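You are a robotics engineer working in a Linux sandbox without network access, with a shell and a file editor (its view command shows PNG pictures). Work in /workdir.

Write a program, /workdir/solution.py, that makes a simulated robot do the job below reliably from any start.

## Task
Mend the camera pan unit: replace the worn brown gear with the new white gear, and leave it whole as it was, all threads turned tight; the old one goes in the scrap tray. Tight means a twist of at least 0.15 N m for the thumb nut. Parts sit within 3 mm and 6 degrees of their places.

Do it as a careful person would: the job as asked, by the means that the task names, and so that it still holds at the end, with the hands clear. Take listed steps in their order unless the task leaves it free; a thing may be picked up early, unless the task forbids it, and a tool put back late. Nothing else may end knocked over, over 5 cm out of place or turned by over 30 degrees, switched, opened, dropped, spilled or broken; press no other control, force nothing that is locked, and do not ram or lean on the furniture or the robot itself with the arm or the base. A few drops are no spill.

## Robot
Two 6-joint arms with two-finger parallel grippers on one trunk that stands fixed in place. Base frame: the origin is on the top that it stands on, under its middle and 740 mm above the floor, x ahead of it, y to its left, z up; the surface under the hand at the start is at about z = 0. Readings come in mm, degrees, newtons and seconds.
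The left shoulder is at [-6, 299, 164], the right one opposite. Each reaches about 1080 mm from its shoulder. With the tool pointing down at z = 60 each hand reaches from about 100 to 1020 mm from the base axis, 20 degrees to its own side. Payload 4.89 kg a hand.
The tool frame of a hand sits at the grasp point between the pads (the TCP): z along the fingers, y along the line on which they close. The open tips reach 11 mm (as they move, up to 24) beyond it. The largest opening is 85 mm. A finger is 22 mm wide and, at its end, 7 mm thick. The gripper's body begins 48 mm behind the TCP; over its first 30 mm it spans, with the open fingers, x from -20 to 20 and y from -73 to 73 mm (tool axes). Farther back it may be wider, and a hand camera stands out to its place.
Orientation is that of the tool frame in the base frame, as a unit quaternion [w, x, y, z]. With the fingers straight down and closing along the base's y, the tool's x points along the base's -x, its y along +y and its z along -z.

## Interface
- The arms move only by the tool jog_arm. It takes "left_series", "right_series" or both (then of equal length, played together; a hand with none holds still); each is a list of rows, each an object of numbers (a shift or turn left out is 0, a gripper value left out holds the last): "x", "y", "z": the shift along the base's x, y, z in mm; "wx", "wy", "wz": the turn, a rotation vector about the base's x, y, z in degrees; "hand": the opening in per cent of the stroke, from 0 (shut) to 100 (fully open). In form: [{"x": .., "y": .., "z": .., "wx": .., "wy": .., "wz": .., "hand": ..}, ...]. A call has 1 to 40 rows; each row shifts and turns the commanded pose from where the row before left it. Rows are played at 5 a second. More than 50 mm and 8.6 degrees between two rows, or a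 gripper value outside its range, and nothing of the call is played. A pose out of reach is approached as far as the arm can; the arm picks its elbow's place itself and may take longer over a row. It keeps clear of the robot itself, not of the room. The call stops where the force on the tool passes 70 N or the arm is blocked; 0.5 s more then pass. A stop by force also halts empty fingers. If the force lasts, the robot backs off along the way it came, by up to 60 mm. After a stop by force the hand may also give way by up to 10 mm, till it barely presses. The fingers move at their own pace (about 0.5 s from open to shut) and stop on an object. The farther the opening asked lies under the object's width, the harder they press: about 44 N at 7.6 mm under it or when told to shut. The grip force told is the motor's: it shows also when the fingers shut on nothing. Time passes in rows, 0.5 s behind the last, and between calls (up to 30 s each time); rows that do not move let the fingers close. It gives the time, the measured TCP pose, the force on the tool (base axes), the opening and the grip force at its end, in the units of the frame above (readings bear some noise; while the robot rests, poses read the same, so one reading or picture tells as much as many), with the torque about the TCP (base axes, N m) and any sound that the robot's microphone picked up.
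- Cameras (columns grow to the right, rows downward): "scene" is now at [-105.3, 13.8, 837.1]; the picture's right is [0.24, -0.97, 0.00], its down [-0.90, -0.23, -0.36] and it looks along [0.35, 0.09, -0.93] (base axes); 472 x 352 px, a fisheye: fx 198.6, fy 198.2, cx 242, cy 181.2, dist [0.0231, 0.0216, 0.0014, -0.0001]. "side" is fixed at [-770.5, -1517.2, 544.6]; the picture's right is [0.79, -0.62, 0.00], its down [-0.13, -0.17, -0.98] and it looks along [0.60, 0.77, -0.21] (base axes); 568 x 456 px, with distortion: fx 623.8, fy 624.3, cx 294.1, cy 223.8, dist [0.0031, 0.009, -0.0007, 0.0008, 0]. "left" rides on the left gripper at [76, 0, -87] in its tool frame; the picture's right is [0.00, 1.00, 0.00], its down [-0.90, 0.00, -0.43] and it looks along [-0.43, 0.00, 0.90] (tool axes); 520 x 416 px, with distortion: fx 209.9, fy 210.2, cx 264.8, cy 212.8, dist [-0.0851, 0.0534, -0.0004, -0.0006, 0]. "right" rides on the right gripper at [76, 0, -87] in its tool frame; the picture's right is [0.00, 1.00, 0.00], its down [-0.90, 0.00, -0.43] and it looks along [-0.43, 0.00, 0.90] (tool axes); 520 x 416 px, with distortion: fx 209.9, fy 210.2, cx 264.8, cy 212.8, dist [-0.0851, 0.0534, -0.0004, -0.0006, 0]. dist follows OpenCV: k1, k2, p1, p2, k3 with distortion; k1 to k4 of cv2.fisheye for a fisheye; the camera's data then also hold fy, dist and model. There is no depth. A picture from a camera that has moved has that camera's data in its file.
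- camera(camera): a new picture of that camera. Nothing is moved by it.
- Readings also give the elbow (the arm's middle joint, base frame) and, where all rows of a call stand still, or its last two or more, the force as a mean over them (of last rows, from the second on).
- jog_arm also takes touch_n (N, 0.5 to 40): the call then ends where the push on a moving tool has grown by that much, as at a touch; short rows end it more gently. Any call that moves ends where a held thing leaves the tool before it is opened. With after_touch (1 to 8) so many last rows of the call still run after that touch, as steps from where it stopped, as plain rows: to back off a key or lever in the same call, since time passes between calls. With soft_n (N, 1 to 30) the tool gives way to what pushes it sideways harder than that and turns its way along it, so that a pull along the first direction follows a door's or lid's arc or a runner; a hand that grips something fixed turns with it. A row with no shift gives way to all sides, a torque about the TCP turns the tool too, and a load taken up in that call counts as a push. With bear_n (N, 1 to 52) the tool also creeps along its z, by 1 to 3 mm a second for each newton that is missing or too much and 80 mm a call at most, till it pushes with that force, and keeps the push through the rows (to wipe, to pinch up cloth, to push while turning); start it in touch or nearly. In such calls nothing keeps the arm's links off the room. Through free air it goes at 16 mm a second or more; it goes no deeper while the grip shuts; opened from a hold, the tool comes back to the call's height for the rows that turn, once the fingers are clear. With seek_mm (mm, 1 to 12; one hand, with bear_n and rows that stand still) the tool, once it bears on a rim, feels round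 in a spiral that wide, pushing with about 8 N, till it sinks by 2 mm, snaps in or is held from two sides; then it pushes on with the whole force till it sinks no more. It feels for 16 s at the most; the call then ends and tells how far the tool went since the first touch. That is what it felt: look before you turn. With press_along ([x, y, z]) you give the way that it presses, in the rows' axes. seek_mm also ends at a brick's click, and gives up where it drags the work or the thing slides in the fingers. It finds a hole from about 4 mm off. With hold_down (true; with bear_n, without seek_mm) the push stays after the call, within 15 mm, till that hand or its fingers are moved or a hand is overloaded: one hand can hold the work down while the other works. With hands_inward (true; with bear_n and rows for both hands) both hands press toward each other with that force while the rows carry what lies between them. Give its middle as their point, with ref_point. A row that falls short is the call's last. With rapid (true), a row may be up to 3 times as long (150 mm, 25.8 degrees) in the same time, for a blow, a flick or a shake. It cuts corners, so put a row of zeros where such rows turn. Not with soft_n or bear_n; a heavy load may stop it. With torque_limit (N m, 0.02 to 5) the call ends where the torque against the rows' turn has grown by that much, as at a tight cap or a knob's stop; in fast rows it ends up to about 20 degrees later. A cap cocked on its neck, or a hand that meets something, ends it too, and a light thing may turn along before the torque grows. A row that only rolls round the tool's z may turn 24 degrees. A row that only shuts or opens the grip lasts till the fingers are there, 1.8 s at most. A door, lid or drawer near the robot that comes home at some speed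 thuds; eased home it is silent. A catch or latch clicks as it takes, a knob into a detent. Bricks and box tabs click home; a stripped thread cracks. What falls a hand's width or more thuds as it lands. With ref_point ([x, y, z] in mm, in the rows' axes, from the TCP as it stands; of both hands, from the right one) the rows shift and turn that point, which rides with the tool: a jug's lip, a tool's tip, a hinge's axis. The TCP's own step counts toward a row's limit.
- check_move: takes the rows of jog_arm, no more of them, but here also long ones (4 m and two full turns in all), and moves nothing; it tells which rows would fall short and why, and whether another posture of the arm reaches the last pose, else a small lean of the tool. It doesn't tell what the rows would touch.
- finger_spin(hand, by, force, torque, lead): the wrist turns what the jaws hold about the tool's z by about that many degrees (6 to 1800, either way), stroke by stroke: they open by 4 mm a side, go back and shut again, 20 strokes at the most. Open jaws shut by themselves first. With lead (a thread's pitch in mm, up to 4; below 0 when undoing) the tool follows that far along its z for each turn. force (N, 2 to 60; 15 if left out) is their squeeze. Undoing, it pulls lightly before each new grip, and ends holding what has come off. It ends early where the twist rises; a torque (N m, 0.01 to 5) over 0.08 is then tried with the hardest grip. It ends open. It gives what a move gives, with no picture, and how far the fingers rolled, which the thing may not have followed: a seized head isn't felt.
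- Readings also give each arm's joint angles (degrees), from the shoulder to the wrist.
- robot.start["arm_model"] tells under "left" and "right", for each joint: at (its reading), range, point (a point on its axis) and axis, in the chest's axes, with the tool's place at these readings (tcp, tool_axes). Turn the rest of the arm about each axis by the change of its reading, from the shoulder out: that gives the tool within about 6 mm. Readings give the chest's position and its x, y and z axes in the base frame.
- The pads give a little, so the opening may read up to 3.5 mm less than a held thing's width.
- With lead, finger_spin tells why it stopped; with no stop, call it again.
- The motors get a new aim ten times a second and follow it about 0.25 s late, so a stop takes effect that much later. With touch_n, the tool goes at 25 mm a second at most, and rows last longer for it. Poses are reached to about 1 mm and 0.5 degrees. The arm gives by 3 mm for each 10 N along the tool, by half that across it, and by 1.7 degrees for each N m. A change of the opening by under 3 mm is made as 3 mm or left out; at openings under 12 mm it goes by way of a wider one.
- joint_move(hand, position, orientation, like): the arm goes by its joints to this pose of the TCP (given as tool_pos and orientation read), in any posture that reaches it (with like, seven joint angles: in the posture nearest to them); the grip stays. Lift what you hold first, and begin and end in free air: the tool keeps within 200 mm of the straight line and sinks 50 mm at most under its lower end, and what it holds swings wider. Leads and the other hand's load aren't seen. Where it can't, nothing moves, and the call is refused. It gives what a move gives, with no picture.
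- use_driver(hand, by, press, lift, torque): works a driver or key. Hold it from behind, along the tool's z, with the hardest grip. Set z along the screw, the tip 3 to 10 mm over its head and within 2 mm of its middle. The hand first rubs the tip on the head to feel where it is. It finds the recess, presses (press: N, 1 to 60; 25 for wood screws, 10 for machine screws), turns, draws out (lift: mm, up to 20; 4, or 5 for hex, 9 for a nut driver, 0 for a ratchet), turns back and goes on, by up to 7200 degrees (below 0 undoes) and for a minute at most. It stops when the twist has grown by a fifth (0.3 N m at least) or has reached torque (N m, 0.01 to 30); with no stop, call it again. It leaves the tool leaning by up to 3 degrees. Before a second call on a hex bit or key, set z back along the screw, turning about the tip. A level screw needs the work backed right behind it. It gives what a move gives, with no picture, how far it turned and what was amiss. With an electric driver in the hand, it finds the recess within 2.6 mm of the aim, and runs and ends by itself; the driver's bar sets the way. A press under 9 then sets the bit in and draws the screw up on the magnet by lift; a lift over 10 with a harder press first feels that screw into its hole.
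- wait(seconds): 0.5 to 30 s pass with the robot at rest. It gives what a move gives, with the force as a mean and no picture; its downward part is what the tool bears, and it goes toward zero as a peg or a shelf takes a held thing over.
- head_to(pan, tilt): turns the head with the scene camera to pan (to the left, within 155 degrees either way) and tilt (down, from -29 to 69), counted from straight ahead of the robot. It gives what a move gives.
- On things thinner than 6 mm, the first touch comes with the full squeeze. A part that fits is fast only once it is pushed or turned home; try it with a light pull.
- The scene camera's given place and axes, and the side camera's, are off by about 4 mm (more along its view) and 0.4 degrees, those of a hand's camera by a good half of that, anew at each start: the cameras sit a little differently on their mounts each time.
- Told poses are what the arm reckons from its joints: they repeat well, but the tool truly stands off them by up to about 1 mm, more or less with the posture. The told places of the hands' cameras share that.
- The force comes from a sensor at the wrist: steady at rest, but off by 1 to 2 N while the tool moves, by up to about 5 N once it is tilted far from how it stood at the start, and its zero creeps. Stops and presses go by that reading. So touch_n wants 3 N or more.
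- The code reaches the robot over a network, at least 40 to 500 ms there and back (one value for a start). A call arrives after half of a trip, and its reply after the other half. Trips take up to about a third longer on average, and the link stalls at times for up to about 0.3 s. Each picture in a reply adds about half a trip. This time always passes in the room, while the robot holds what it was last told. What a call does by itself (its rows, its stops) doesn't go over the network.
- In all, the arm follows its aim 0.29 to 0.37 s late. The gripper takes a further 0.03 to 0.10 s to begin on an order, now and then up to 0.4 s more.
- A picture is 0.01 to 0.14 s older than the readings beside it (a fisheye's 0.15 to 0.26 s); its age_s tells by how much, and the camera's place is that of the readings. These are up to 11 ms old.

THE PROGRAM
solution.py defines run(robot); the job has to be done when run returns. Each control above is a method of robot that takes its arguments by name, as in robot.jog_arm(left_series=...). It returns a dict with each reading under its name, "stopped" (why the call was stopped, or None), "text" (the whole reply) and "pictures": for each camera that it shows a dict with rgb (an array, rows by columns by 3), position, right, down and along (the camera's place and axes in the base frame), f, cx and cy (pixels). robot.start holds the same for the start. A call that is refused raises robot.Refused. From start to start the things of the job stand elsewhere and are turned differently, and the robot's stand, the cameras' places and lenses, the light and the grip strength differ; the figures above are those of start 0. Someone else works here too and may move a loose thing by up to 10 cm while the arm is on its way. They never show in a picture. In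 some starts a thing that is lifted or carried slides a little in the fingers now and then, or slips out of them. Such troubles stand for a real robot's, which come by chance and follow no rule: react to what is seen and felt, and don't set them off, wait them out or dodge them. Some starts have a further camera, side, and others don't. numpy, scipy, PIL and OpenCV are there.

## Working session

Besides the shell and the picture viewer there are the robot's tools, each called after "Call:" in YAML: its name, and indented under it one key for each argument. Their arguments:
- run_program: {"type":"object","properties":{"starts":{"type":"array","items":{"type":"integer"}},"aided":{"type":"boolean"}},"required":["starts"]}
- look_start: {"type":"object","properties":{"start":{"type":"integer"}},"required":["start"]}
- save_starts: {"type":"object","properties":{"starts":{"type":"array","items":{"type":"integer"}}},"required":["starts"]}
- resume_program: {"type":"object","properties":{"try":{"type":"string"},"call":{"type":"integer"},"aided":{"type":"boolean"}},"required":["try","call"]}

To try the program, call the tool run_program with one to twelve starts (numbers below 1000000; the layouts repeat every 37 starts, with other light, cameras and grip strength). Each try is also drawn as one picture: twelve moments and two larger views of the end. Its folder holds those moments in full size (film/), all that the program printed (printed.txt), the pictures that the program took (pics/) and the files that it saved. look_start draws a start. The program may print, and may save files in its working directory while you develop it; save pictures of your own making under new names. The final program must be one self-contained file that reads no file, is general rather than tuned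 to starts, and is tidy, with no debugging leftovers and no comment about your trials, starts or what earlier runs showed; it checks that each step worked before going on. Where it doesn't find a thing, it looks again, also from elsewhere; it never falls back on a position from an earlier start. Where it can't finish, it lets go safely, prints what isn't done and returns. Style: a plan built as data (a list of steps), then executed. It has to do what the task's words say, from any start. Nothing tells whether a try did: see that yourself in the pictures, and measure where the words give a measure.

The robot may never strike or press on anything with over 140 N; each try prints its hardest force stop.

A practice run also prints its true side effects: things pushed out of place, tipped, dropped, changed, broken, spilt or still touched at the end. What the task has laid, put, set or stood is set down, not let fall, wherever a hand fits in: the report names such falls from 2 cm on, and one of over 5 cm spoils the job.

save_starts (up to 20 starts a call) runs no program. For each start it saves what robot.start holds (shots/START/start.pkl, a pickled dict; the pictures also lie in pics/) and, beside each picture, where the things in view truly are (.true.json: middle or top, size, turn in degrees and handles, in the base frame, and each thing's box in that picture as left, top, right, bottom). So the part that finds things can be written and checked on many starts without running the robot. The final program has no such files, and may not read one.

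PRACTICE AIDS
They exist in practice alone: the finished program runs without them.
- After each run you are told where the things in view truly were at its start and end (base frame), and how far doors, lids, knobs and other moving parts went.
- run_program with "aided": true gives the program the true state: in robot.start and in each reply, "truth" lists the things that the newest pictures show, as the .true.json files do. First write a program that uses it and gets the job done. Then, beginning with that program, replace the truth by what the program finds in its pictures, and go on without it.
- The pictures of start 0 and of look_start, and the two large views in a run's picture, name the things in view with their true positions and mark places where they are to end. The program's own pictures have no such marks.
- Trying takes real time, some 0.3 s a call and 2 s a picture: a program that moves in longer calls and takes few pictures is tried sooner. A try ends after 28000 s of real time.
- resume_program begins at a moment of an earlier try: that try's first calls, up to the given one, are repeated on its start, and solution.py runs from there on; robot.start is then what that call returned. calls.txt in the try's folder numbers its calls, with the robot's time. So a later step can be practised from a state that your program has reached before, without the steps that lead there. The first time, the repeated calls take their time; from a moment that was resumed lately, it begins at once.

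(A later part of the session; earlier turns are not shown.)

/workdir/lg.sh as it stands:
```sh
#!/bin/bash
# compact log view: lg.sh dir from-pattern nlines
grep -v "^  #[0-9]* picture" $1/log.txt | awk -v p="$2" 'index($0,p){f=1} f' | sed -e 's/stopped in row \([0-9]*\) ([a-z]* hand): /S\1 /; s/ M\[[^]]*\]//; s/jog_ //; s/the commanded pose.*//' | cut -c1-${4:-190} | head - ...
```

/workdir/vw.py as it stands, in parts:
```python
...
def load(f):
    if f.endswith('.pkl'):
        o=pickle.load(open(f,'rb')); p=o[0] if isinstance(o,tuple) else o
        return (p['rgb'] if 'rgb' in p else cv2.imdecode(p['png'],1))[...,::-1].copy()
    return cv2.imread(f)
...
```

Call:
run_program:
  starts: [51,53,57,59,62,67,40,45]
  aided: true

```text
start 51: the program ran to its end; ended at 516 s after 125 calls; force stops 0; side effects: none; picture: runs/026_start51/film.png
truly, at the start (base frame, mm): pan unit housing middle [161.0, -58.0, 48.0], turned -33.0 degrees; white gear middle [173.0, 223.0, 15.0], turned -60.0 degrees; blue gear middle [162.0, -59.0, 65.0], turned -33.0 degrees; brass output gear middle [188.0, -76.0, 87.0], turned -33.0 degrees; bearing plate middle [161.0, -58.0, 81.0], turned -33.0 degrees; thumb nut middle [95.0, -15.0, 92.0], turned -33.0 degrees; thumb nut middle [226.0, -100.0, 92.0], turned -33.0 degrees; study camera middle [185.0, -81.0, 123.0], turned -33.0 degrees; worn brown gear middle [138.0, -43.0, 57.0], turned -33.0 degrees; pan scrap top [217.0, -249.0, 4.0], turned -20.0 degrees; pan unit leaflet middle [473.0, -203.0, 133.0], turned -95.0 degrees
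truly, at the end (base frame, mm): pan unit housing middle [161.0, -57.0, 48.0], turned -33.0 degrees; white gear middle [173.0, 223.0, 15.0], turned -60.0 degrees; blue gear middle [162.0, -58.0, 65.0], turned -33.0 degrees; brass output gear middle [188.0, -75.0, 87.0], turned -33.0 degrees; bearing plate middle [161.0, -57.0, 81.0], turned -33.0 degrees; thumb nut middle [200.0, 100.0, 9.0], turned 88.0 degrees; thumb nut middle [299.0, 21.0, 9.0], turned -83.0 degrees; study camera middle [224.0, 24.0, 22.0], turned 147.0 degrees; worn brown gear middle [138.0, -42.0, 57.0], turned -33.0 degrees; pan scrap top [217.0, -249.0, 4.0], turned -20.0 degrees
take off the bearing plate: the left hand has no room or reach
take off the bearing plate: the right hand has no room or reach
take off the bearing plate: the right hand has no room or reach
take off the bearing plate: the right hand has no room or reach
take off the bearing plate: the right hand has no room or reach
take off the bearing plate: the right hand has no room or reach
Not done: take off the bearing plate; take off the spacer; take off the brass output gear; take off the blue gear; scrap the worn brown gear; put on the new white gear; put on the blue gear; put on the brass output gear; put on the spacer; put on the bearing plate; put on the thumb nut at the motor end; tighten the thumb nut at the motor end; put on the thumb nut at the output end; tighten the thumb nut at the output end; put on the study camera

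start 53: the program ran to its end; ended at 1195 s after 426 calls; force stops 0; side effects: none; picture: runs/026_start53/film.png
truly, at the start (base frame, mm): pan unit housing middle [256.0, -56.0, 48.0], turned 104.0 degrees; white gear middle [22.0, -232.0, 15.0], turned 76.0 degrees; blue gear middle [255.0, -54.0, 65.0], turned 104.0 degrees; brass output gear middle [247.0, -24.0, 87.0], turned 104.0 degrees; bearing plate middle [256.0, -56.0, 81.0], turned 104.0 degrees; thumb nut middle [275.0, -131.0, 92.0], turned 104.0 degrees; thumb nut middle [236.0, 20.0, 92.0], turned 104.0 degrees; study camera middle [253.0, -22.0, 123.0], turned 104.0 degrees; worn brown gear middle [262.0, -82.0, 57.0], turned 104.0 degrees; pan scrap top [65.0, 169.0, 4.0], turned -144.0 degrees; plate rest middle [255.0, 190.0, 9.0], turned 90.0 degrees
truly, at the end (base frame, mm): pan unit housing middle [254.0, -55.0, 48.0], turned 104.0 degrees; white gear middle [260.0, -81.0, 57.0], turned 100.0 degrees; blue gear middle [253.0, -53.0, 65.0], turned 104.0 degrees; brass output gear middle [246.0, -23.0, 87.0], turned 104.0 degrees; bearing plate middle [254.0, -55.0, 81.0], turned 104.0 degrees; thumb nut middle [273.0, -130.0, 92.0], turned 27.0 degrees; thumb nut middle [234.0, 21.0, 92.0], turned -161.0 degrees; study camera middle [251.0, -21.0, 123.0], turned 105.0 degrees; worn brown gear middle [58.0, 140.0, 15.0], turned 104.0 degrees; pan scrap top [65.0, 169.0, 4.0], turned -144.0 degrees
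The worn gear is in the scrap tray, and the unit is whole again with the new gear in it.

start 57: the program ran to its end; ended at 766 s after 327 calls; force stops 0; side effects: none; picture: runs/026_start57/film.png
truly, at the start (base frame, mm): pan unit housing middle [180.0, 4.0, 48.0], turned 8.0 degrees; white gear middle [152.0, -175.0, 15.0], turned 75.0 degrees; blue gear middle [182.0, 5.0, 65.0], turned 8.0 degrees; brass output gear middle [213.0, 9.0, 87.0], turned 8.0 degrees; bearing plate middle [180.0, 4.0, 81.0], turned 8.0 degrees; thumb nut middle [103.0, -6.0, 92.0], turned 8.0 degrees; thumb nut middle [258.0, 14.0, 92.0], turned 8.0 degrees; study camera middle [214.0, 3.0, 123.0], turned 8.0 degrees; worn brown gear middle [153.0, 1.0, 57.0], turned 8.0 degrees; pan scrap top [15.0, 177.0, 4.0], turned -111.0 degrees; plate rest middle [255.0, 290.0, 9.0], turned 90.0 degrees
truly, at the end (base frame, mm): pan unit housing middle [180.0, 3.0, 48.0], turned 7.0 degrees; white gear middle [154.0, -1.0, 57.0], turned 2.0 degrees; blue gear middle [307.0, -4.0, 11.0], turned 8.0 degrees; brass output gear middle [240.0, -80.0, 25.0], turned 98.0 degrees; bearing plate middle [300.0, 119.0, 3.0], turned -83.0 degrees; thumb nut middle [280.0, -120.0, 9.0], turned -22.0 degrees; thumb nut middle [220.0, 161.0, 9.0], turned 121.0 degrees; study camera middle [160.0, 106.0, 22.0], turned -172.0 degrees; worn brown gear middle [23.0, 201.0, 15.0], turned 68.0 degrees; pan scrap top [15.0, 177.0, 4.0], turned -111.0 degrees
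take off the bearing plate: the bearing plate slipped out of the fingers
put on the new white gear: the right hand has no room or reach
put on the new white gear: the right hand did not get where it was sent
put on the new white gear: the right hand did not get where it was sent
put on the blue gear: the fingers met something on their way down to the blue gear
put on the blue gear: the right hand has no room or reach
put on the blue gear: the left hand has no room or reach
put on the blue gear: the right hand has no room or reach
put on the blue gear: the right hand has no room or reach
put on the blue gear: the right hand has no room or reach
Not done: put on the blue gear; put on the brass output gear; put on the spacer; put on the bearing plate; put on the thumb nut at the motor end; tighten the thumb nut at the motor end; put on the thumb nut at the output end; tighten the thumb nut at the output end; put on the study camera

start 59: the program ran to its end; ended at 1409 s after 570 calls; force stops 0; side effects: none; picture: runs/026_start59/film.png
truly, at the start (base frame, mm): pan unit housing middle [243.0, -62.0, 48.0], turned -138.0 degrees; white gear middle [119.0, 226.0, 15.0], turned -127.0 degrees; blue gear middle [242.0, -63.0, 65.0], turned -138.0 degrees; brass output gear middle [219.0, -84.0, 87.0], turned -138.0 degrees; bearing plate middle [243.0, -62.0, 81.0], turned -138.0 degrees; thumb nut middle [301.0, -10.0, 92.0], turned -138.0 degrees; thumb nut middle [185.0, -114.0, 92.0], turned -138.0 degrees; study camera middle [215.0, -79.0, 123.0], turned -138.0 degrees; worn brown gear middle [263.0, -44.0, 57.0], turned -138.0 degrees; pan scrap top [251.0, -252.0, 4.0], turned -92.0 degrees; pan unit leaflet middle [504.0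, 72.0, 133.0], turned -95.0 degrees
truly, at the end (base frame, mm): pan unit housing middle [242.0, -64.0, 48.0], turned -138.0 degrees; white gear middle [261.0, -45.0, 57.0], turned 66.0 degrees; blue gear middle [241.0, -65.0, 65.0], turned -138.0 degrees; brass output gear middle [218.0, -86.0, 87.0], turned -138.0 degrees; bearing plate middle [242.0, -63.0, 81.0], turned -138.0 degrees; thumb nut middle [299.0, -11.0, 92.0], turned -178.0 degrees; thumb nut middle [184.0, -116.0, 92.0], turned 114.0 degrees; study camera middle [214.0, -81.0, 123.0], turned -138.0 degrees; worn brown gear middle [273.0, -231.0, 15.0], turned 132.0 degrees; pan scrap top [251.0, -252.0, 4.0], turned -92.0 degrees
put on the brass output gear: the brass output gear is not to be seen on its pin
put on the brass output gear: the brass output gear is not to be seen on its pin
put on the brass output gear: the brass output gear is not to be seen on its pin
put on the brass output gear: the brass output gear is not to be seen on its pin
put on the brass output gear: the brass output gear is not to be seen on its pin
The worn gear is in the scrap tray, and the unit is whole again with the new gear in it.

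start 62: the program ran to its end; ended at 779 s after 341 calls; force stops 0; side effects: none; picture: runs/026_start62/film.png
truly, at the start (base frame, mm): pan unit housing middle [248.0, -112.0, 48.0], turned -38.0 degrees; white gear middle [228.0, 160.0, 15.0], turned -110.0 degrees; blue gear middle [249.0, -113.0, 65.0], turned -38.0 degrees; brass output gear middle [274.0, -132.0, 87.0], turned -38.0 degrees; bearing plate middle [248.0, -112.0, 81.0], turned -38.0 degrees; thumb nut middle [186.0, -64.0, 92.0], turned -38.0 degrees; thumb nut middle [310.0, -160.0, 92.0], turned -38.0 degrees; study camera middle [270.0, -137.0, 123.0], turned -38.0 degrees; worn brown gear middle [226.0, -96.0, 57.0], turned -38.0 degrees; pan scrap top [249.0, -440.0, 4.0], turned -118.0 degrees; pan unit leaflet middle [473.0, -222.0, 133.0], turned -89.0 degrees; spares tray middle [228.0, 160.0, 9.0], turned -110.0 degrees
truly, at the end (base frame, mm): pan unit housing middle [248.0, -111.0, 48.0], turned -38.0 degrees; white gear middle [226.0, -95.0, 57.0], turned 142.0 degrees; blue gear middle [249.0, -113.0, 65.0], turned -38.0 degrees; brass output gear middle [259.0, -241.0, 25.0], turned 52.0 degrees; bearing plate middle [400.0, 100.0, 3.0], turned 22.0 degrees; thumb nut middle [200.0, -201.0, 9.0], turned -25.0 degrees; thumb nut middle [120.0, -140.0, 9.0], turned -22.0 degrees; study camera middle [264.0, 4.0, 22.0], turned 142.0 degrees; worn brown gear middle [251.0, -441.0, 15.0], turned -68.0 degrees; pan scrap top [249.0, -440.0, 4.0], turned -118.0 degrees
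put on the brass output gear: the brass output gear is not to be found
put on the brass output gear: the brass output gear is not to be found
put on the brass output gear: the brass output gear is not to be found
put on the brass output gear: the brass output gear is not to be found
put on the brass output gear: the brass output gear is not to be found
put on the brass output gear: the brass output gear is not to be found
Not done: put on the brass output gear; put on the spacer; put on the bearing plate; put on the thumb nut at the motor end; tighten the thumb nut at the motor end; put on the thumb nut at the output end; tighten the thumb nut at the output end; put on the study camera

start 67: the program ran to its end; ended at 1003 s after 367 calls; force stops 0; side effects: pressed on wally- with the arm or base; picture: runs/026_start67/film.png
truly, at the start (base frame, mm): pan unit housing middle [193.0, -234.0, 48.0], turned -128.0 degrees; white gear middle [295.0, 178.0, 15.0], turned -128.0 degrees; blue gear middle [192.0, -235.0, 65.0], turned -128.0 degrees; brass output gear middle [173.0, -260.0, 87.0], turned -128.0 degrees; bearing plate middle [193.0, -234.0, 81.0], turned -128.0 degrees; thumb nut middle [241.0, -172.0, 92.0], turned -128.0 degrees; thumb nut middle [145.0, -295.0, 92.0], turned -128.0 degrees; study camera middle [168.0, -256.0, 123.0], turned -128.0 degrees; worn brown gear middle [209.0, -212.0, 57.0], turned -128.0 degrees; pan scrap top [225.0, -444.0, 4.0], turned -86.0 degrees; pan unit leaflet middle [442.0, -156.0, 133.0], turned -86.0 degrees
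truly, at the end (base frame, mm): pan unit housing middle [192.0, -233.0, 48.0], turned -128.0 degrees; white gear middle [208.0, -211.0, 57.0], turned 65.0 degrees; blue gear middle [190.0, -234.0, 65.0], turned -127.0 degrees; brass output gear middle [259.0, 0.0, 25.0], turned -11.0 degrees; orange spacer middle [141.0, -20.0, 4.0], turned 170.0 degrees; bearing plate middle [140.0, 80.0, 3.0], turned 169.0 degrees; thumb nut middle [180.0, 0.0, 9.0], turned 1.0 degrees; thumb nut middle [220.0, -60.0, 9.0], turned 4.0 degrees; study camera middle [135.0, -137.0, 22.0], turned -128.0 degrees; worn brown gear middle [224.0, -443.0, 15.0], turned -128.0 degrees; pan scrap top [225.0, -444.0, 4.0], turned -86.0 degrees
take off the bearing plate: the left hand did not get where it was sent
take off the bearing plate: the left hand did not get where it was sent
put on the brass output gear: the brass output gear is not to be found
put on the brass output gear: the brass output gear is not to be found
put on the brass output gear: the brass output gear is not to be found
put on the brass output gear: the brass output gear is not to be found
put on the brass output gear: the brass output gear is not to be found
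put on the brass output gear: the brass output gear is not to be found
Not done: put on the brass output gear; put on the spacer; put on the bearing plate; put on the thumb nut at the motor end; tighten the thumb nut at the motor end; put on the thumb nut at the output end; tighten the thumb nut at the output end; put on the study camera

start 40: the program ran to its end; ended at 835 s after 371 calls; force stops 0; side effects: none; picture: runs/026_start40/film.png
truly, at the start (base frame, mm): pan unit housing middle [192.0, -149.0, 48.0], turned -34.0 degrees; white gear middle [174.0, 156.0, 15.0], turned -105.0 degrees; blue gear middle [193.0, -150.0, 65.0], turned -34.0 degrees; brass output gear middle [219.0, -167.0, 87.0], turned -34.0 degrees; bearing plate middle [192.0, -149.0, 81.0], turned -34.0 degrees; thumb nut middle [127.0, -105.0, 92.0], turned -34.0 degrees; thumb nut middle [256.0, -193.0, 92.0], turned -34.0 degrees; study camera middle [216.0, -172.0, 123.0], turned -34.0 degrees; worn brown gear middle [170.0, -133.0, 57.0], turned -34.0 degrees; pan scrap top [227.0, -394.0, 4.0], turned -121.0 degrees; pan unit leaflet middle [487.0, -35.0, 133.0], turned -84.0 degrees; scrap tray middle [227.0, -394.0, 9.0], turned -121.0 degrees
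truly, at the end (base frame, mm): pan unit housing middle [192.0, -148.0, 48.0], turned -35.0 degrees; white gear middle [170.0, -133.0, 57.0], turned 139.0 degrees; blue gear middle [194.0, -149.0, 65.0], turned -35.0 degrees; brass output gear middle [219.0, -167.0, 87.0], turned -34.0 degrees; orange spacer middle [169.0, -132.0, 72.0], turned -34.0 degrees; bearing plate middle [128.0, -235.0, 13.0], turned -36.0 degrees; thumb nut middle [320.0, -59.0, 9.0], turned -95.0 degrees; thumb nut middle [219.0, 20.0, 9.0], turned 6.0 degrees; study camera middle [242.0, -55.0, 22.0], turned 145.0 degrees; worn brown gear middle [228.0, -393.0, 15.0], turned -149.0 degrees; pan scrap top [227.0, -394.0, 4.0], turned -121.0 degrees
take off the bearing plate: the bearing plate slipped out of the fingers
put on the bearing plate: the bearing plate slipped out of the fingers
put on the bearing plate: the fingers did not close on the bearing plate
put on the bearing plate: the left hand has no room or reach
put on the bearing plate: the left hand has no room or reach
put on the bearing plate: the left hand has no room or reach
put on the bearing plate: the left hand has no room or reach
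Not done: put on the bearing plate; put on the thumb nut at the motor end; tighten the thumb nut at the motor end; put on the thumb nut at the output end; tighten the thumb nut at the output end; put on the study camera

start 45: the program ran to its end; ended at 58 s after 38 calls; force stops 0; side effects: none; picture: runs/026_start45/film.png
truly, at the start (base frame, mm): pan unit housing middle [248.0, -164.0, 48.0], turned -110.0 degrees; white gear middle [181.0, 235.0, 15.0], turned -102.0 degrees; blue gear middle [247.0, -166.0, 65.0], turned -110.0 degrees; brass output gear middle [237.0, -196.0, 87.0], turned -110.0 degrees; bearing plate middle [248.0, -164.0, 81.0], turned -110.0 degrees; thumb nut middle [274.0, -91.0, 92.0], turned -110.0 degrees; thumb nut middle [222.0, -238.0, 92.0], turned -110.0 degrees; study camera middle [231.0, -194.0, 123.0], turned -110.0 degrees; worn brown gear middle [257.0, -139.0, 57.0], turned -110.0 degrees; pan scrap top [253.0, -381.0, 4.0], turned -120.0 degrees; pan unit leaflet middle [499.0, -156.0, 133.0], turned -97.0 degrees; scrap tray middle [253.0, -381.0, 9.0], turned -120.0 degrees
truly, at the end (base frame, mm): pan unit housing middle [248.0, -164.0, 48.0], turned -110.0 degrees; white gear middle [181.0, 235.0, 15.0], turned -102.0 degrees; blue gear middle [247.0, -166.0, 65.0], turned -110.0 degrees; brass output gear middle [237.0, -196.0, 87.0], turned -110.0 degrees; bearing plate middle [248.0, -164.0, 81.0], turned -110.0 degrees; thumb nut middle [274.0, -91.0, 92.0], turned -110.0 degrees; thumb nut middle [222.0, -238.0, 92.0], turned -110.0 degrees; study camera middle [231.0, -194.0, 123.0], turned -110.0 degrees; worn brown gear middle [257.0, -139.0, 57.0], turned -110.0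 degrees; pan scrap top [253.0, -381.0, 4.0], turned -120.0 degrees
survey: the mat is not in the picture
survey: the mat is not in the picture
survey: the mat is not in the picture
survey: the mat is not in the picture
survey: the mat is not in the picture
survey: the mat is not in the picture
Not done: survey; take off the study camera; take off the thumb nut at the output end; take off the thumb nut at the motor end; take off the bearing plate; take off the spacer; take off the brass output gear; take off the blue gear; scrap the worn brown gear; put on the new white gear; put on the blue gear; put on the brass output gear; put on the spacer; put on the bearing plate; put on the thumb nut at the motor end; tighten the thumb nut at the motor end; put on the thumb nut at the output end; tighten the thumb nut at the output end; put on the study camera
```

```bash
cd /workdir; cat vw.py ov.py data.py; ls runs/026_start45 runs/026_start45/pics; cat runs/026_start45/log.txt | head -20
```

```text
import cv2,numpy as np,pickle,sys
def load(f):
    if f.endswith('.pkl'):
        o=pickle.load(open(f,'rb')); p=o[0] if isinstance(o,tuple) else o
        return (p['rgb'] if 'rgb' in p else cv2.imdecode(p['png'],1))[...,::-1].copy()
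    return cv2.imread(f)
def m(fs,out,cols=2,sc=1.8,rot=False,crop=None,gamma=0.7,lab=True):
    ims=[]
    for f in fs:
        i=load(f)
        if crop: i=i[crop[1]:crop[3],crop[0]:crop[2]]
        if rot: i=i[::-1,::-1]
        i=cv2.resize(i,None,fx=sc,fy=sc,interpolation=cv2.INTER_CUBIC)
        i=(255*(i/255.)**gamma).astype(np.uint8)
        if lab: cv2.putText(i,f.split('/')[-1],(4,14),0,0.5,(0,255,255),1)
        ims.append(i)
    while len(ims)%cols: ims.append(ims[0]*0)
    cv2.imwrite(out,np.vstack([np.hstack(ims[i:i+cols]) for i in range(0,len(ims),cols)]))
from whole import *
import whole
from data import *
np.set_printoptions(precision=2,suppress=True,linewidth=200,floatmode='fixed')
def hv(f,m=np.zeros(7)):
    p,L,T,h=load(f); v=HandView(p,np.array(L[h+'_tool_pos']),np.array(m)); v.L,v.T,v.h=L,T,h; return v
def rect(v,pose,z,hu,hvv,sc=5,gamma=0.55,outline=None,reach=2.5):
    U,V=np.meshgrid(np.arange(-hu,hu,1/sc),np.arange(hvv,-hvv,-1/sc))
    im=np.nan_to_num(v.sample(pose.place(np.stack([U,V,0*U+z],-1))))
    im=(255*(im/255)**gamma).astype(np.uint8)[...,::-1].copy()
    if outline is not None:
        for p in outline.outline: cv2.circle(im,(int((p[0]+hu)*sc),int((hvv-p[1])*sc)),1,(0,255,255),-1)
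        pieces,rays=find_edges(v,outline,pose,reach)
        for p in pose.local(v.on_plane(rays,pieces[:,2]+pose.z)): cv2.circle(im,(int((p[0]+hu)*sc),int((hvv-p[1])*sc)),1,(0,0,255),-1)
    return im
def grid(ims,cols,out='v/a.png'):
    h=max(i.shape[0] for i in ims); w=max(i.shape[1] for i in ims)
    ims=[np.pad(i,((0,h-i.shape[0]),(0,w-i.shape[1]),(0,0))) for i in ims]
    while len(ims)%cols: ims.append(ims[0]*0)
    cv2.imwrite(out,np.vstack([np.hstack(ims[i:i+cols]) for i in range(0,len(ims),cols)]))
def pic(d,n): return glob.glob(d+'/p%03d_*.pkl'%n)[0]
import glob,pickle,cv2,numpy as np,os
def load(f):
    p,L,T,h=pickle.load(open(f,'rb'))
    if 'png' in p: p=dict(p); p['rgb']=cv2.imdecode(p.pop('png'),1)
    return p,L,T,h
SURVEY={int(d.split('start')[1]):d for d in sorted(glob.glob('runs/01[5-8]_start*'))}
def shots(d,tag): return sorted(glob.glob(d+'/p*_%s.pkl'%tag))
def known(d):
    K={}
    for f in sorted(glob.glob(d+'/p*.pkl'))[::-1]:
        for t in pickle.load(open(f,'rb'))[2]: K[t['name']]=t
    return K
runs/026_start45:
calls.txt
film
film.png
log.txt
p006_survey-.pkl
p007_survey-.pkl
p008_survey-.pkl
p012_survey-.pkl
p013_survey-.pkl
p014_survey-.pkl
p018_survey-.pkl
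p019_survey-.pkl
p020_survey-.pkl
p024_survey-.pkl
p025_survey-.pkl
p026_survey-.pkl
p030_survey-.pkl
p031_survey-.pkl
p032_survey-.pkl
p036_survey-.pkl
p037_survey-.pkl
p038_survey-.pkl
pics
printed.txt
solution.py

runs/026_start45/pics:
000_left.json
000_left.png
000_right.json
000_right.png
000_scene.json
000_scene.png
000_side.json
000_side.png
008_scene.json
008_scene.png
009_left.json
009_left.png
010_right.json
010_right.png
015_scene.json
015_scene.png
016_left.json
016_left.png
017_right.json
017_right.png
022_scene.json
022_scene.png
023_left.json
023_left.png
024_right.json
024_right.png
029_scene.json
029_scene.png
030_left.json
030_left.png
031_right.json
031_right.png
036_scene.json
036_scene.png
037_left.json
037_left.png
038_right.json
038_right.png
043_scene.json
043_scene.png
044_left.json
044_left.png
045_right.json
045_right.png
== survey 
  #1 2s jog_ r [373.8, -538.7, 519.3] yaw -0.1 F[-0.8, -0.4, 0.1] M[0.06, -0.12, 0.01] w85.3  
  #2 7s jog_ r [63.0, -145.4, 680.8] yaw 59.7 F[-0.6, 0.0, 0.3] M[0.0, -0.09, 0.01] w85.3  
  #3 9s jog_ l [560.8, -21.4, 520.5] yaw 0.0 F[-0.6, 0.5, -0.3] M[-0.07, -0.08, 0.01] w85.3  
  #4 13s jog_ l [63.9, 146.5, 679.9] yaw -60.0 F[-0.5, -0.1, 0.2] M[0.03, -0.08, 0.02] w85.3  
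  #6 picture scene survey-
  #7 picture left survey-
  #8 picture right survey-
  !! survey  Trouble('the mat is not in the picture')
  !! survey  Trouble('the mat is not in the picture')
== recover 
== survey 
  #9 18s jog_ l [64.2, 146.2, 679.9] yaw -10.1 F[-0.2, 0.1, 0.2] M[-0.01, -0.02, 0.0] w85.3  
  #10 20s jog_ r [63.9, -145.2, 680.6] yaw 110.2 F[-0.2, 0.3, 0.2] M[-0.04, -0.03, 0.01] w85.3  
  #12 picture scene survey-
  #13 picture left survey-
  #14 picture right survey-
  !! survey  Trouble('the mat is not in the picture')
  !! survey  Trouble('the mat is not in the picture')
== recover 
```

```bash
cd /workdir && python3 - <<'E'
from vw import *
import glob
fs=sorted(glob.glob('runs/026_start45/p00[678]*.pkl'))
ims=[cv2.resize(load(f),(520,416)) for f in fs]
fs2=[glob.glob('runs/026_start%d/p*find-brass*.pkl'%s) for s in (59,62,67)]
ims+=[load(sorted(f)[0]) for f in fs2]
cv2.imwrite('v/a.png',np.vstack([np.hstack(ims[:3]),np.hstack(ims[3:])]))
E
```

```text
(no output)
```

View /workdir/v/a.png

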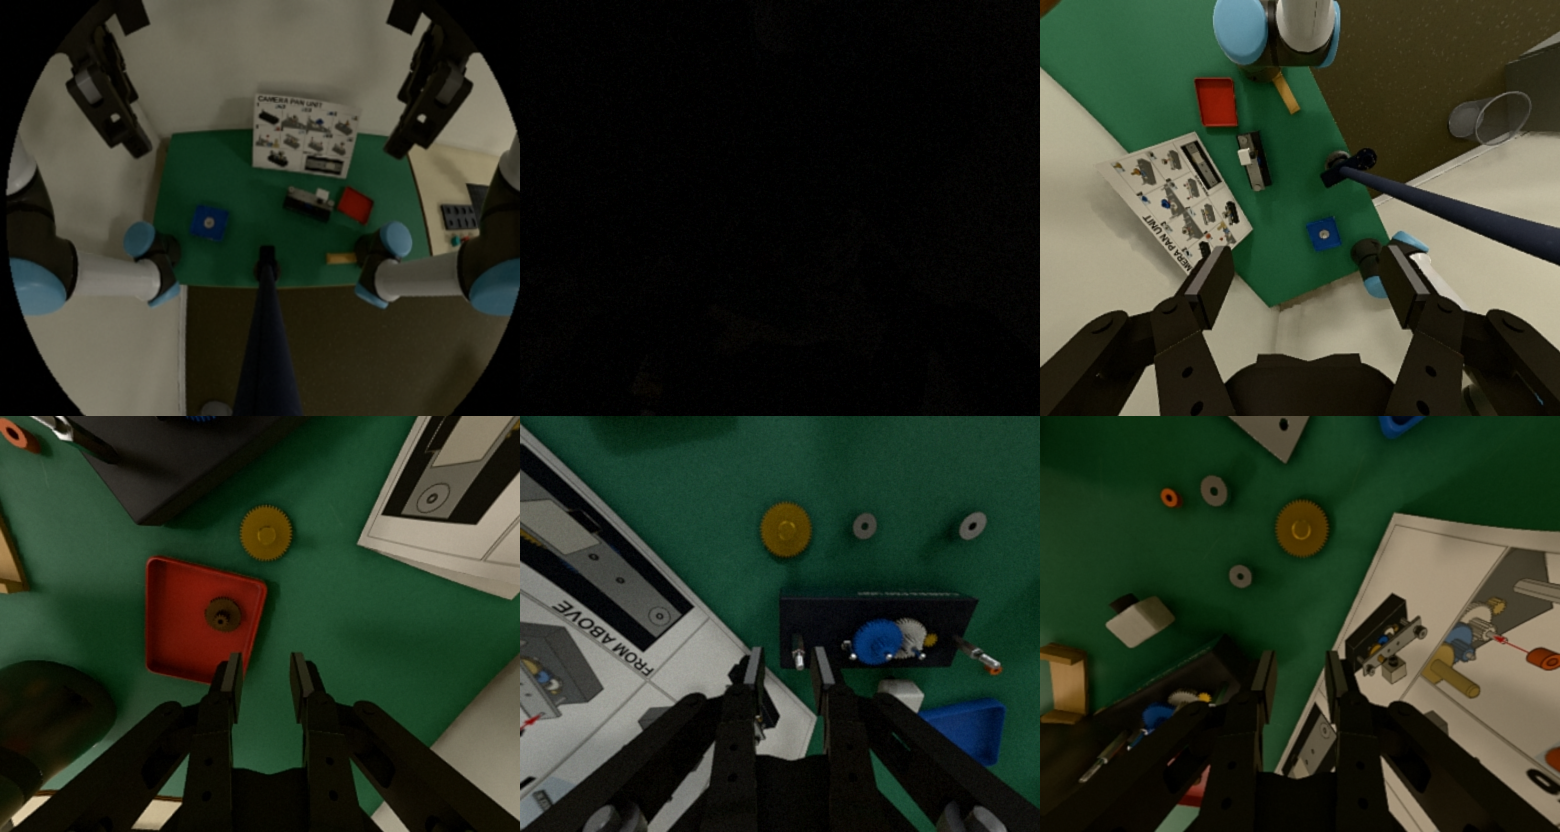

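```bash
cd /workdir && cat > t20.py <<'E'
from ov import *
for d in sorted(glob.glob('runs/0[12]*_start*')):
    out=[]
    fs=sorted(glob.glob(d+'/p*.pkl'))
    for f in fs:
        try: p,L,T,h=load(f)
        except Exception as e: continue
        g=p['rgb'].astype(np.float32)
        lap=cv2.Laplacian(cv2.GaussianBlur(g.mean(2),(0,0),1),cv2.CV_32F).std()
        out.append((g.mean(),lap,f.split('/')[-1][:20],h))
    if not out: continue
    a=np.array([o[:2] for o in out])
    print(d,len(out),'mean %.0f..%.0f'%(a[:,0].min(),a[:,0].max()),'lap %.2f..%.2f'%(a[:,1].min(),a[:,1].max()),[ (o[2],o[3]) for o in out if o[0]<20 or o[0]>160])
E
python3 t20.py
```

```text
runs/014_start0 2 mean 65..72 lap 3.53..4.06 []
runs/015_start0 16 mean 44..82 lap 2.06..5.41 []
runs/015_start1 8 mean 54..68 lap 3.42..5.08 []
runs/015_start2 16 mean 48..84 lap 2.71..6.65 []
runs/016_start10 16 mean 37..72 lap 1.21..5.02 []
runs/016_start11 16 mean 45..79 lap 1.39..6.12 []
runs/016_start12 16 mean 44..70 lap 2.01..5.58 []
runs/016_start13 16 mean 51..77 lap 1.61..6.45 []
runs/016_start14 15 mean 43..68 lap 1.52..4.60 []
runs/016_start3 16 mean 29..51 lap 1.56..4.01 []
runs/016_start4 16 mean 62..95 lap 3.12..7.00 []
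runs/016_start5 16 mean 42..72 lap 1.78..5.49 []
runs/016_start6 15 mean 45..76 lap 1.85..5.61 []
runs/016_start7 15 mean 43..68 lap 1.64..4.79 []
runs/016_start8 16 mean 45..79 lap 1.84..5.03 []
runs/016_start9 15 mean 54..97 lap 2.14..7.25 []
runs/017_start15 16 mean 39..71 lap 2.02..5.93 []
runs/017_start16 16 mean 40..63 lap 1.71..6.16 []
runs/017_start17 15 mean 47..74 lap 1.96..5.57 []
runs/017_start18 16 mean 43..62 lap 1.79..4.72 []
runs/017_start19 16 mean 55..96 lap 2.36..6.94 []
runs/017_start20 16 mean 42..59 lap 1.67..6.84 []
runs/017_start21 16 mean 38..70 lap 1.88..5.03 []
runs/017_start22 15 mean 51..78 lap 1.94..5.41 []
runs/017_start23 16 mean 43..67 lap 1.76..5.26 []
runs/017_start24 16 mean 41..68 lap 1.20..5.54 []
runs/017_start25 16 mean 44..67 lap 2.02..4.91 []
runs/017_start26 16 mean 43..71 lap 2.19..4.65 []
runs/018_start27 16 mean 53..87 lap 2.05..6.12 []
runs/018_start28 16 mean 40..72 lap 1.49..5.87 []
runs/018_start29 16 mean 37..70 lap 2.05..5.91 []
runs/018_start30 15 mean 52..81 lap 2.29..5.47 []
runs/018_start31 16 mean 46..74 lap 2.43..6.14 []
runs/018_start32 16 mean 42..72 lap 2.62..5.93 []
runs/018_start33 16 mean 31..69 lap 2.53..5.55 []
runs/018_start34 16 mean 46..75 lap 2.20..6.07 []
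runs/018_start35 16 mean 47..79 lap 1.80..5.57 []
runs/018_start36 16 mean 39..88 lap 1.99..6.83 []
runs/018_start38 15 mean 46..84 lap 1.87..5.29 []
runs/019_start0 10 mean 41..77 lap 2.55..5.34 []
runs/019_start14 10 mean 37..64 lap 2.23..4.60 []
runs/020_start0 84 mean 40..77 lap 2.49..6.50 []
runs/021_start0 4 mean 61..84 lap 3.91..4.52 []
runs/023_start0 25 mean 79..96 lap 3.81..4.66 []
runs/024_start0 119 mean 70..99 lap 3.69..6.11 []
runs/025_start0 48 mean 64..97 lap 3.56..7.03 []
runs/026_start40 65 mean 48..78 lap 2.67..6.39 []
runs/026_start45 18 mean 1..85 lap 0.70..6.26 [('p007_survey-.pkl', 'left'), ('p013_survey-.pkl', 'left'), ('p019_survey-.pkl', 'left'), ('p025_survey-.pkl', 'left'), ('p031_survey-.pkl', 'left'), ('p037_survey-.pkl', 'left')]
runs/026_start51 26 mean 40..65 lap 2.49..4.31 []
runs/026_start53 72 mean 44..73 lap 1.62..7.03 []
runs/026_start57 57 mean 49..81 lap 2.47..5.79 []
runs/026_start59 101 mean 39..67 lap 2.00..5.93 []
runs/026_start62 67 mean 39..69 lap 2.47..5.98 []
runs/026_start67 72 mean 30..66 lap 1.94..5.08 []
```

```bash
cd /workdir && python3 - <<'E'
from vw import *
import glob
ims=[]
for f in ['000_left','009_left','016_left','023_left','000_side','000_scene']:
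    i=cv2.imread('runs/026_start45/pics/%s.png'%f); print(f,i.mean(),i.max())
    i=cv2.resize(i,(520,416))
    if i.mean()<10: i=np.clip(cv2.GaussianBlur(i.astype(np.float32),(0,0),1.5)*30,0,255).astype(np.uint8)
    ims.append(i)
cv2.imwrite('v/a.png',np.vstack([np.hstack(ims[:3]),np.hstack(ims[3:])]))
E
cat runs/026_start45/pics/009_left.json; echo; cat runs/026_start45/calls.txt | head -14 | cut -c1-200
```

```text
000_left 1.7686298076923077 15
009_left 1.5684264053254438 18
016_left 1.770287845167653 15
023_left 1.741640470907298 19
000_side 89.83768712420724 247
000_scene 60.32517173857216 191
{"position": [25.9, 210.3, 766.2], "right": [0.8654, 0.5011, -0.0015], "down": [0.4527, -0.7804, 0.4314], "along": [0.215, -0.374, -0.9021], "f": 209.9, "cx": 264.8, "cy": 212.8, "fy": 210.2, "dist": [-0.0851, 0.0534, -0.0004, -0.0006, 0], "model": "radial", "age_s": 0.035}
1 1.6 s jog_arm
2 7.0 s jog_arm
3 8.9 s jog_arm
4 13.0 s jog_arm
5 14.4 s head_to
6 14.6 s camera
7 15.0 s camera
8 15.3 s camera
9 17.8 s jog_arm
10 20.1 s jog_arm
11 21.6 s head_to
12 21.9 s camera
13 22.3 s camera
14 22.6 s camera
```

View /workdir/v/a.png

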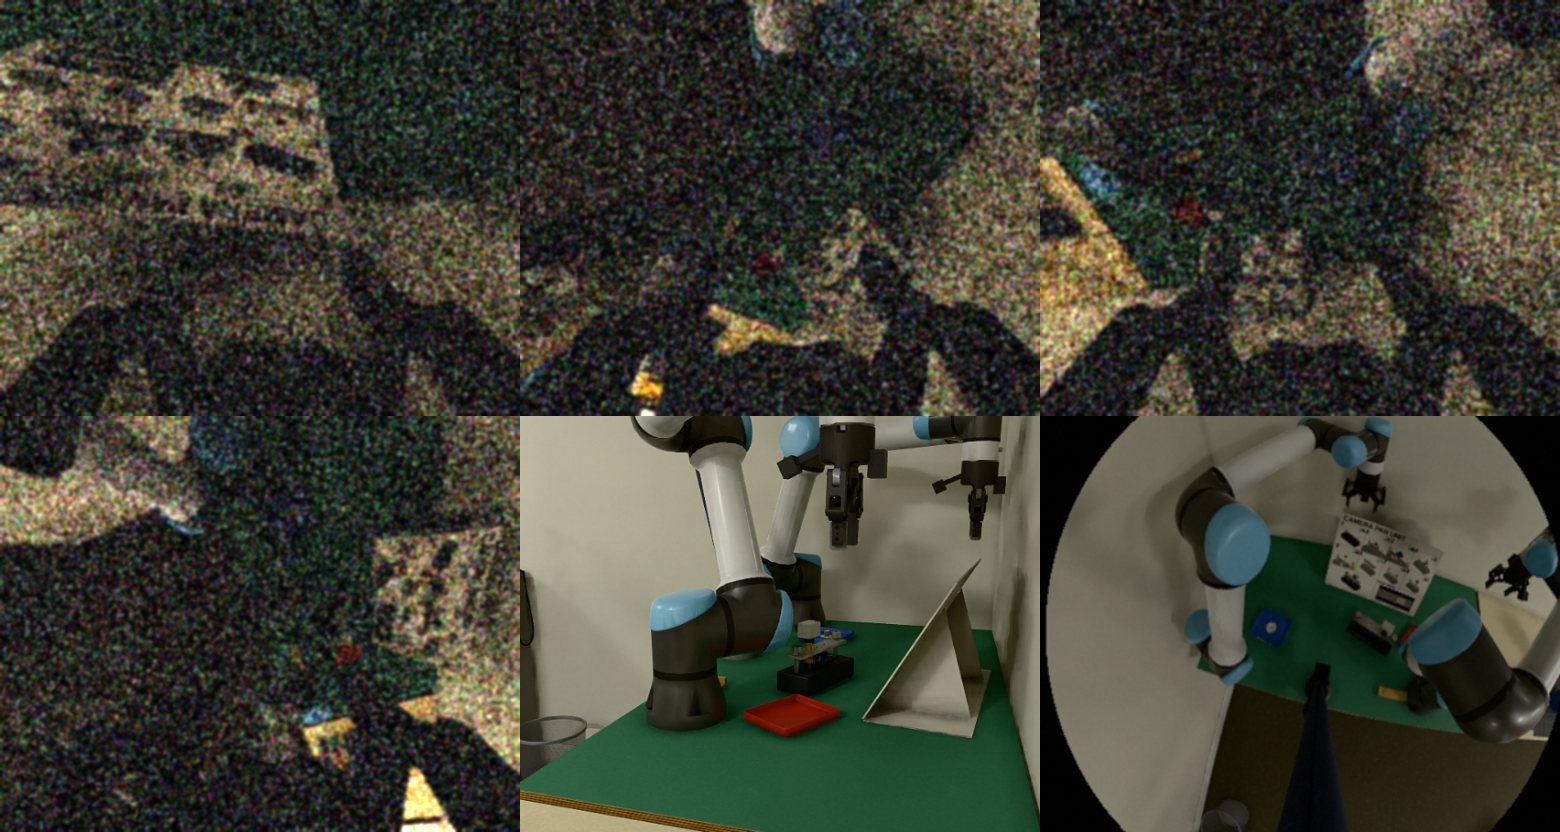

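```bash
cd /workdir && ./lg.sh runs/026_start67 "== take_off bearing plate" 70 230
```

```text
== take_off bearing plate
== take bearing plate
  #86 516s l [252.5, -280.9, 174.4] yaw -37.9 F[0.4, -0.4, -0.2] w34.4  
     match (192.59 -233.45 yaw -128.10 z 0.0) score 0.87
     outline (192.20 -232.69 yaw -127.56 z 0.0) share 1.00
   > find pan unit (192.20 -232.69 yaw -127.56 z 0.0)
     T pan unit housing [192.0, -233.0, 48.0] -128.0 0 [0.0, 96.0]
  #89 521s l [192.1, -232.6, 184.1] yaw -127.4 F[0.1, -0.3, -0.1] w55.7  
  #90 523s l [192.4, -233.0, 143.8] yaw -127.4 F[0.8, -0.3, 0.2] w55.7  
  #92 527s l [192.5, -233.2, 101.0] yaw -127.4 F[0.3, -0.8, 0.2] w55.7 {'touch_n': 5.0} 
   > straddle bearing plate 0.0
  #93 529s l [192.4, -233.2, 100.9] yaw -127.4 F[0.1, -0.8, 0.1] w40.1  
  #94 532s l [192.2, -233.2, 137.9] yaw -127.4 F[0.7, -0.7, -1.2] w40.1  
  #95 533s l [192.0, -233.0, 184.0] yaw -127.4 F[0.6, -0.7, -1.3] w40.1  
== park 
  #97 538s l [145.3, 83.7, 177.8] yaw -100.6 F[0.4, 0.0, -1.0] w40.1  the left forearm leant on something, up to 231 N | hardest press of base, trunk or arm so far: 165 N | stops so far: 1 | S8 the arm was blocked
  !! park  OutOfReach('the left hand did not get where it was sent')
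  !! take_off bearing plate OutOfReach('the left hand did not get where it was sent')
== recover 
  #98 539s l [145.4, 83.5, 185.1] yaw -100.4 F[0.8, -0.3, -1.3] w40.1  hardest press of base, trunk or arm so far: 165 N | stops so far: 1
== park 
  #100 544s l [139.7, 80.0, 184.8] yaw 169.9 F[0.8, -0.6, -1.3] w40.1  hardest press of base, trunk or arm so far: 165 N | stops so far: 1
  #101 546s l [139.6, 79.8, 52.3] yaw 169.6 F[0.0, -0.1, -0.5] w40.1  hardest press of base, trunk or arm so far: 165 N | stops so far: 1
  #102 549s l [140.1, 79.6, 23.3] yaw 169.4 F[0.6, -0.8, 0.1] w40.1 {'touch_n': 3.5} hardest press of base, trunk or arm so far: 165 N | stops so far: 1 | S13 TOUCH
  #103 551s l [140.1, 79.6, 23.2] yaw 169.6 F[0.5, -0.6, 0.2] w55.7  hardest press of base, trunk or arm so far: 165 N | stops so far: 1
  #104 553s l [140.1, 79.8, 185.3] yaw 169.6 F[0.6, -0.7, -0.8] w55.7  hardest press of base, trunk or arm so far: 165 N | stops so far: 1
== take_off bearing plate
== withdraw 
  #105 556s l [148.7, 69.5, 213.7] yaw -172.3 F[0.3, -0.4, -0.2] w55.7  the left forearm leant on something, up to 74 N | hardest press of base, trunk or arm so far: 165 N | stops so far: 2 | S5 the arm was blocked (forearm on som
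  !! withdraw  OutOfReach('the left hand did not get where it was sent')
  !! take_off bearing plate OutOfReach('the left hand did not get where it was sent')
== recover 
== take_off bearing plate
== withdraw 
  #106 560s l [199.6, 99.5, 420.2] yaw -60.1 F[0.2, -0.2, -0.3] w55.7  the left forearm leant on something, up to 48 N | hardest press of base, trunk or arm so far: 165 N | stops so far: 2
  #107 562s l [63.9, 146.1, 680.1] yaw -59.7 F[0.7, 0.0, -0.8] w55.7  hardest press of base, trunk or arm so far: 165 N | stops so far: 2
  #108 565s r [200.7, -99.7, 419.8] yaw 60.1 F[0.2, 0.9, 0.8] w85.1  hardest press of base, trunk or arm so far: 165 N | stops so far: 2
  #110 567s r [239.2, -172.5, 290.2] yaw 52.6 F[0.5, 1.0, 0.9] w85.1  hardest press of base, trunk or arm so far: 165 N | stops so far: 2
     match (192.20 -237.69 yaw -127.56 z 0.0) score 0.94
     outline (193.48 -235.95 yaw -127.89 z 0.0) share 1.00
  #113 572s r [277.2, -249.9, 175.5] yaw -37.9 F[0.2, 0.5, 0.8] w85.1  hardest press of base, trunk or arm so far: 165 N | stops so far: 2
  #116 577s r [224.3, -195.6, 175.1] yaw 52.1 F[0.3, 0.3, 0.4] w85.1  hardest press of base, trunk or arm so far: 165 N | stops so far: 2
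  #119 582s r [158.6, -156.9, 174.8] yaw 142.2 F[1.0, 0.4, 0.6] w85.1  hardest press of base, trunk or arm so far: 165 N | stops so far: 2
     outline (193.48 -235.95 yaw -127.89 z 0.0) share 1.00
     outline (187.61 -233.93 yaw -127.84 z 0.0) share 1.00
     outline (193.51 -236.41 yaw -127.89 z 0.0) share 1.00
     outline (195.63 -231.26 yaw -127.83 z 0.0) share 1.00
   > calibrate  ('right', [-3.31, 3.97, -0.05, -0.26, -0.0, 0.22, 0.04], '(191.78 -232.60 yaw -127.65 z 0.0)')
  #122 587s r [153.4, 156.1, 184.9] yaw 79.4 F[0.4, 0.0, 0.8] w85.1  hardest press of base, trunk or arm so far: 165 N | stops so far: 2
  #123 588s r [153.7, 155.4, 135.4] yaw 79.4 F[0.1, 0.8, 0.9] w85.1  hardest press of base, trunk or arm so far: 165 N | stops so far: 2
     match (140.10 79.60 yaw 169.45 z 0.0) score 0.94
     share blue 0.00
     share red 0.00
     outline (140.90 79.55 yaw 169.37 z 0.0) share 0.92
   > find bearing plate (140.90 79.55 yaw 169.37 z 0.0)
     T bearing plate [140.0, 80.0, 3.0] 169.0 0 [0.0, 6.0]
== take_off spacer
== withdraw 
  #125 591s r [153.4, 155.3, 185.1] yaw 79.4 F[0.5, 0.5, 0.4] w85.1  hardest press of base, trunk or arm so far: 165 N | stops so far: 2
  #126 594s r [200.2, -98.7, 420.7] yaw 59.9 F[0.1, 0.8, 0.0] w85.1  hardest press of base, trunk or arm so far: 165 N | stops so far: 2
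  #127 596s r [64.2, -145.4, 679.4] yaw 59.9 F[0.8, 0.5, 0.4] w85.1  hardest press of base, trunk or arm so far: 165 N | stops so far: 2
  #128 598s l [199.8, 99.1, 421.0] yaw -59.8 F[0.8, -0.2, 0.0] w55.7  hardest press of base, trunk or arm so far: 165 N | stops so far: 2
== take spacer
  #130 602s l [251.0, -278.8, 175.5] yaw -37.8 F[0.5, -0.3, 0.1] w55.7  hardest press of base, trunk or arm so far: 165 N | stops so far: 2
     match (191.78 -232.60 yaw -127.65 z 0.0) score 0.94
     outline (191.48 -232.88 yaw -127.59 z 0.0) share 1.00
   > find pan unit (191.48 -232.88 yaw -127.59 z 0.0)
     T pan unit housing [192.0, -233.0, 48.0] -128.0 0 [0.0, 96.0]
  #133 607s l [207.3, -211.5, 185.3] yaw -127.5 F[0.6, -0.9, 0.0] w27.6  hardest press of base, trunk or arm so far: 165 N | stops so far: 2
  #134 609s l [207.7, -212.1, 115.6] yaw -127.4 F[0.8, -0.1, 0.2] w27.6  hardest press of base, trunk or arm so far: 165 N | stops so far: 2
```

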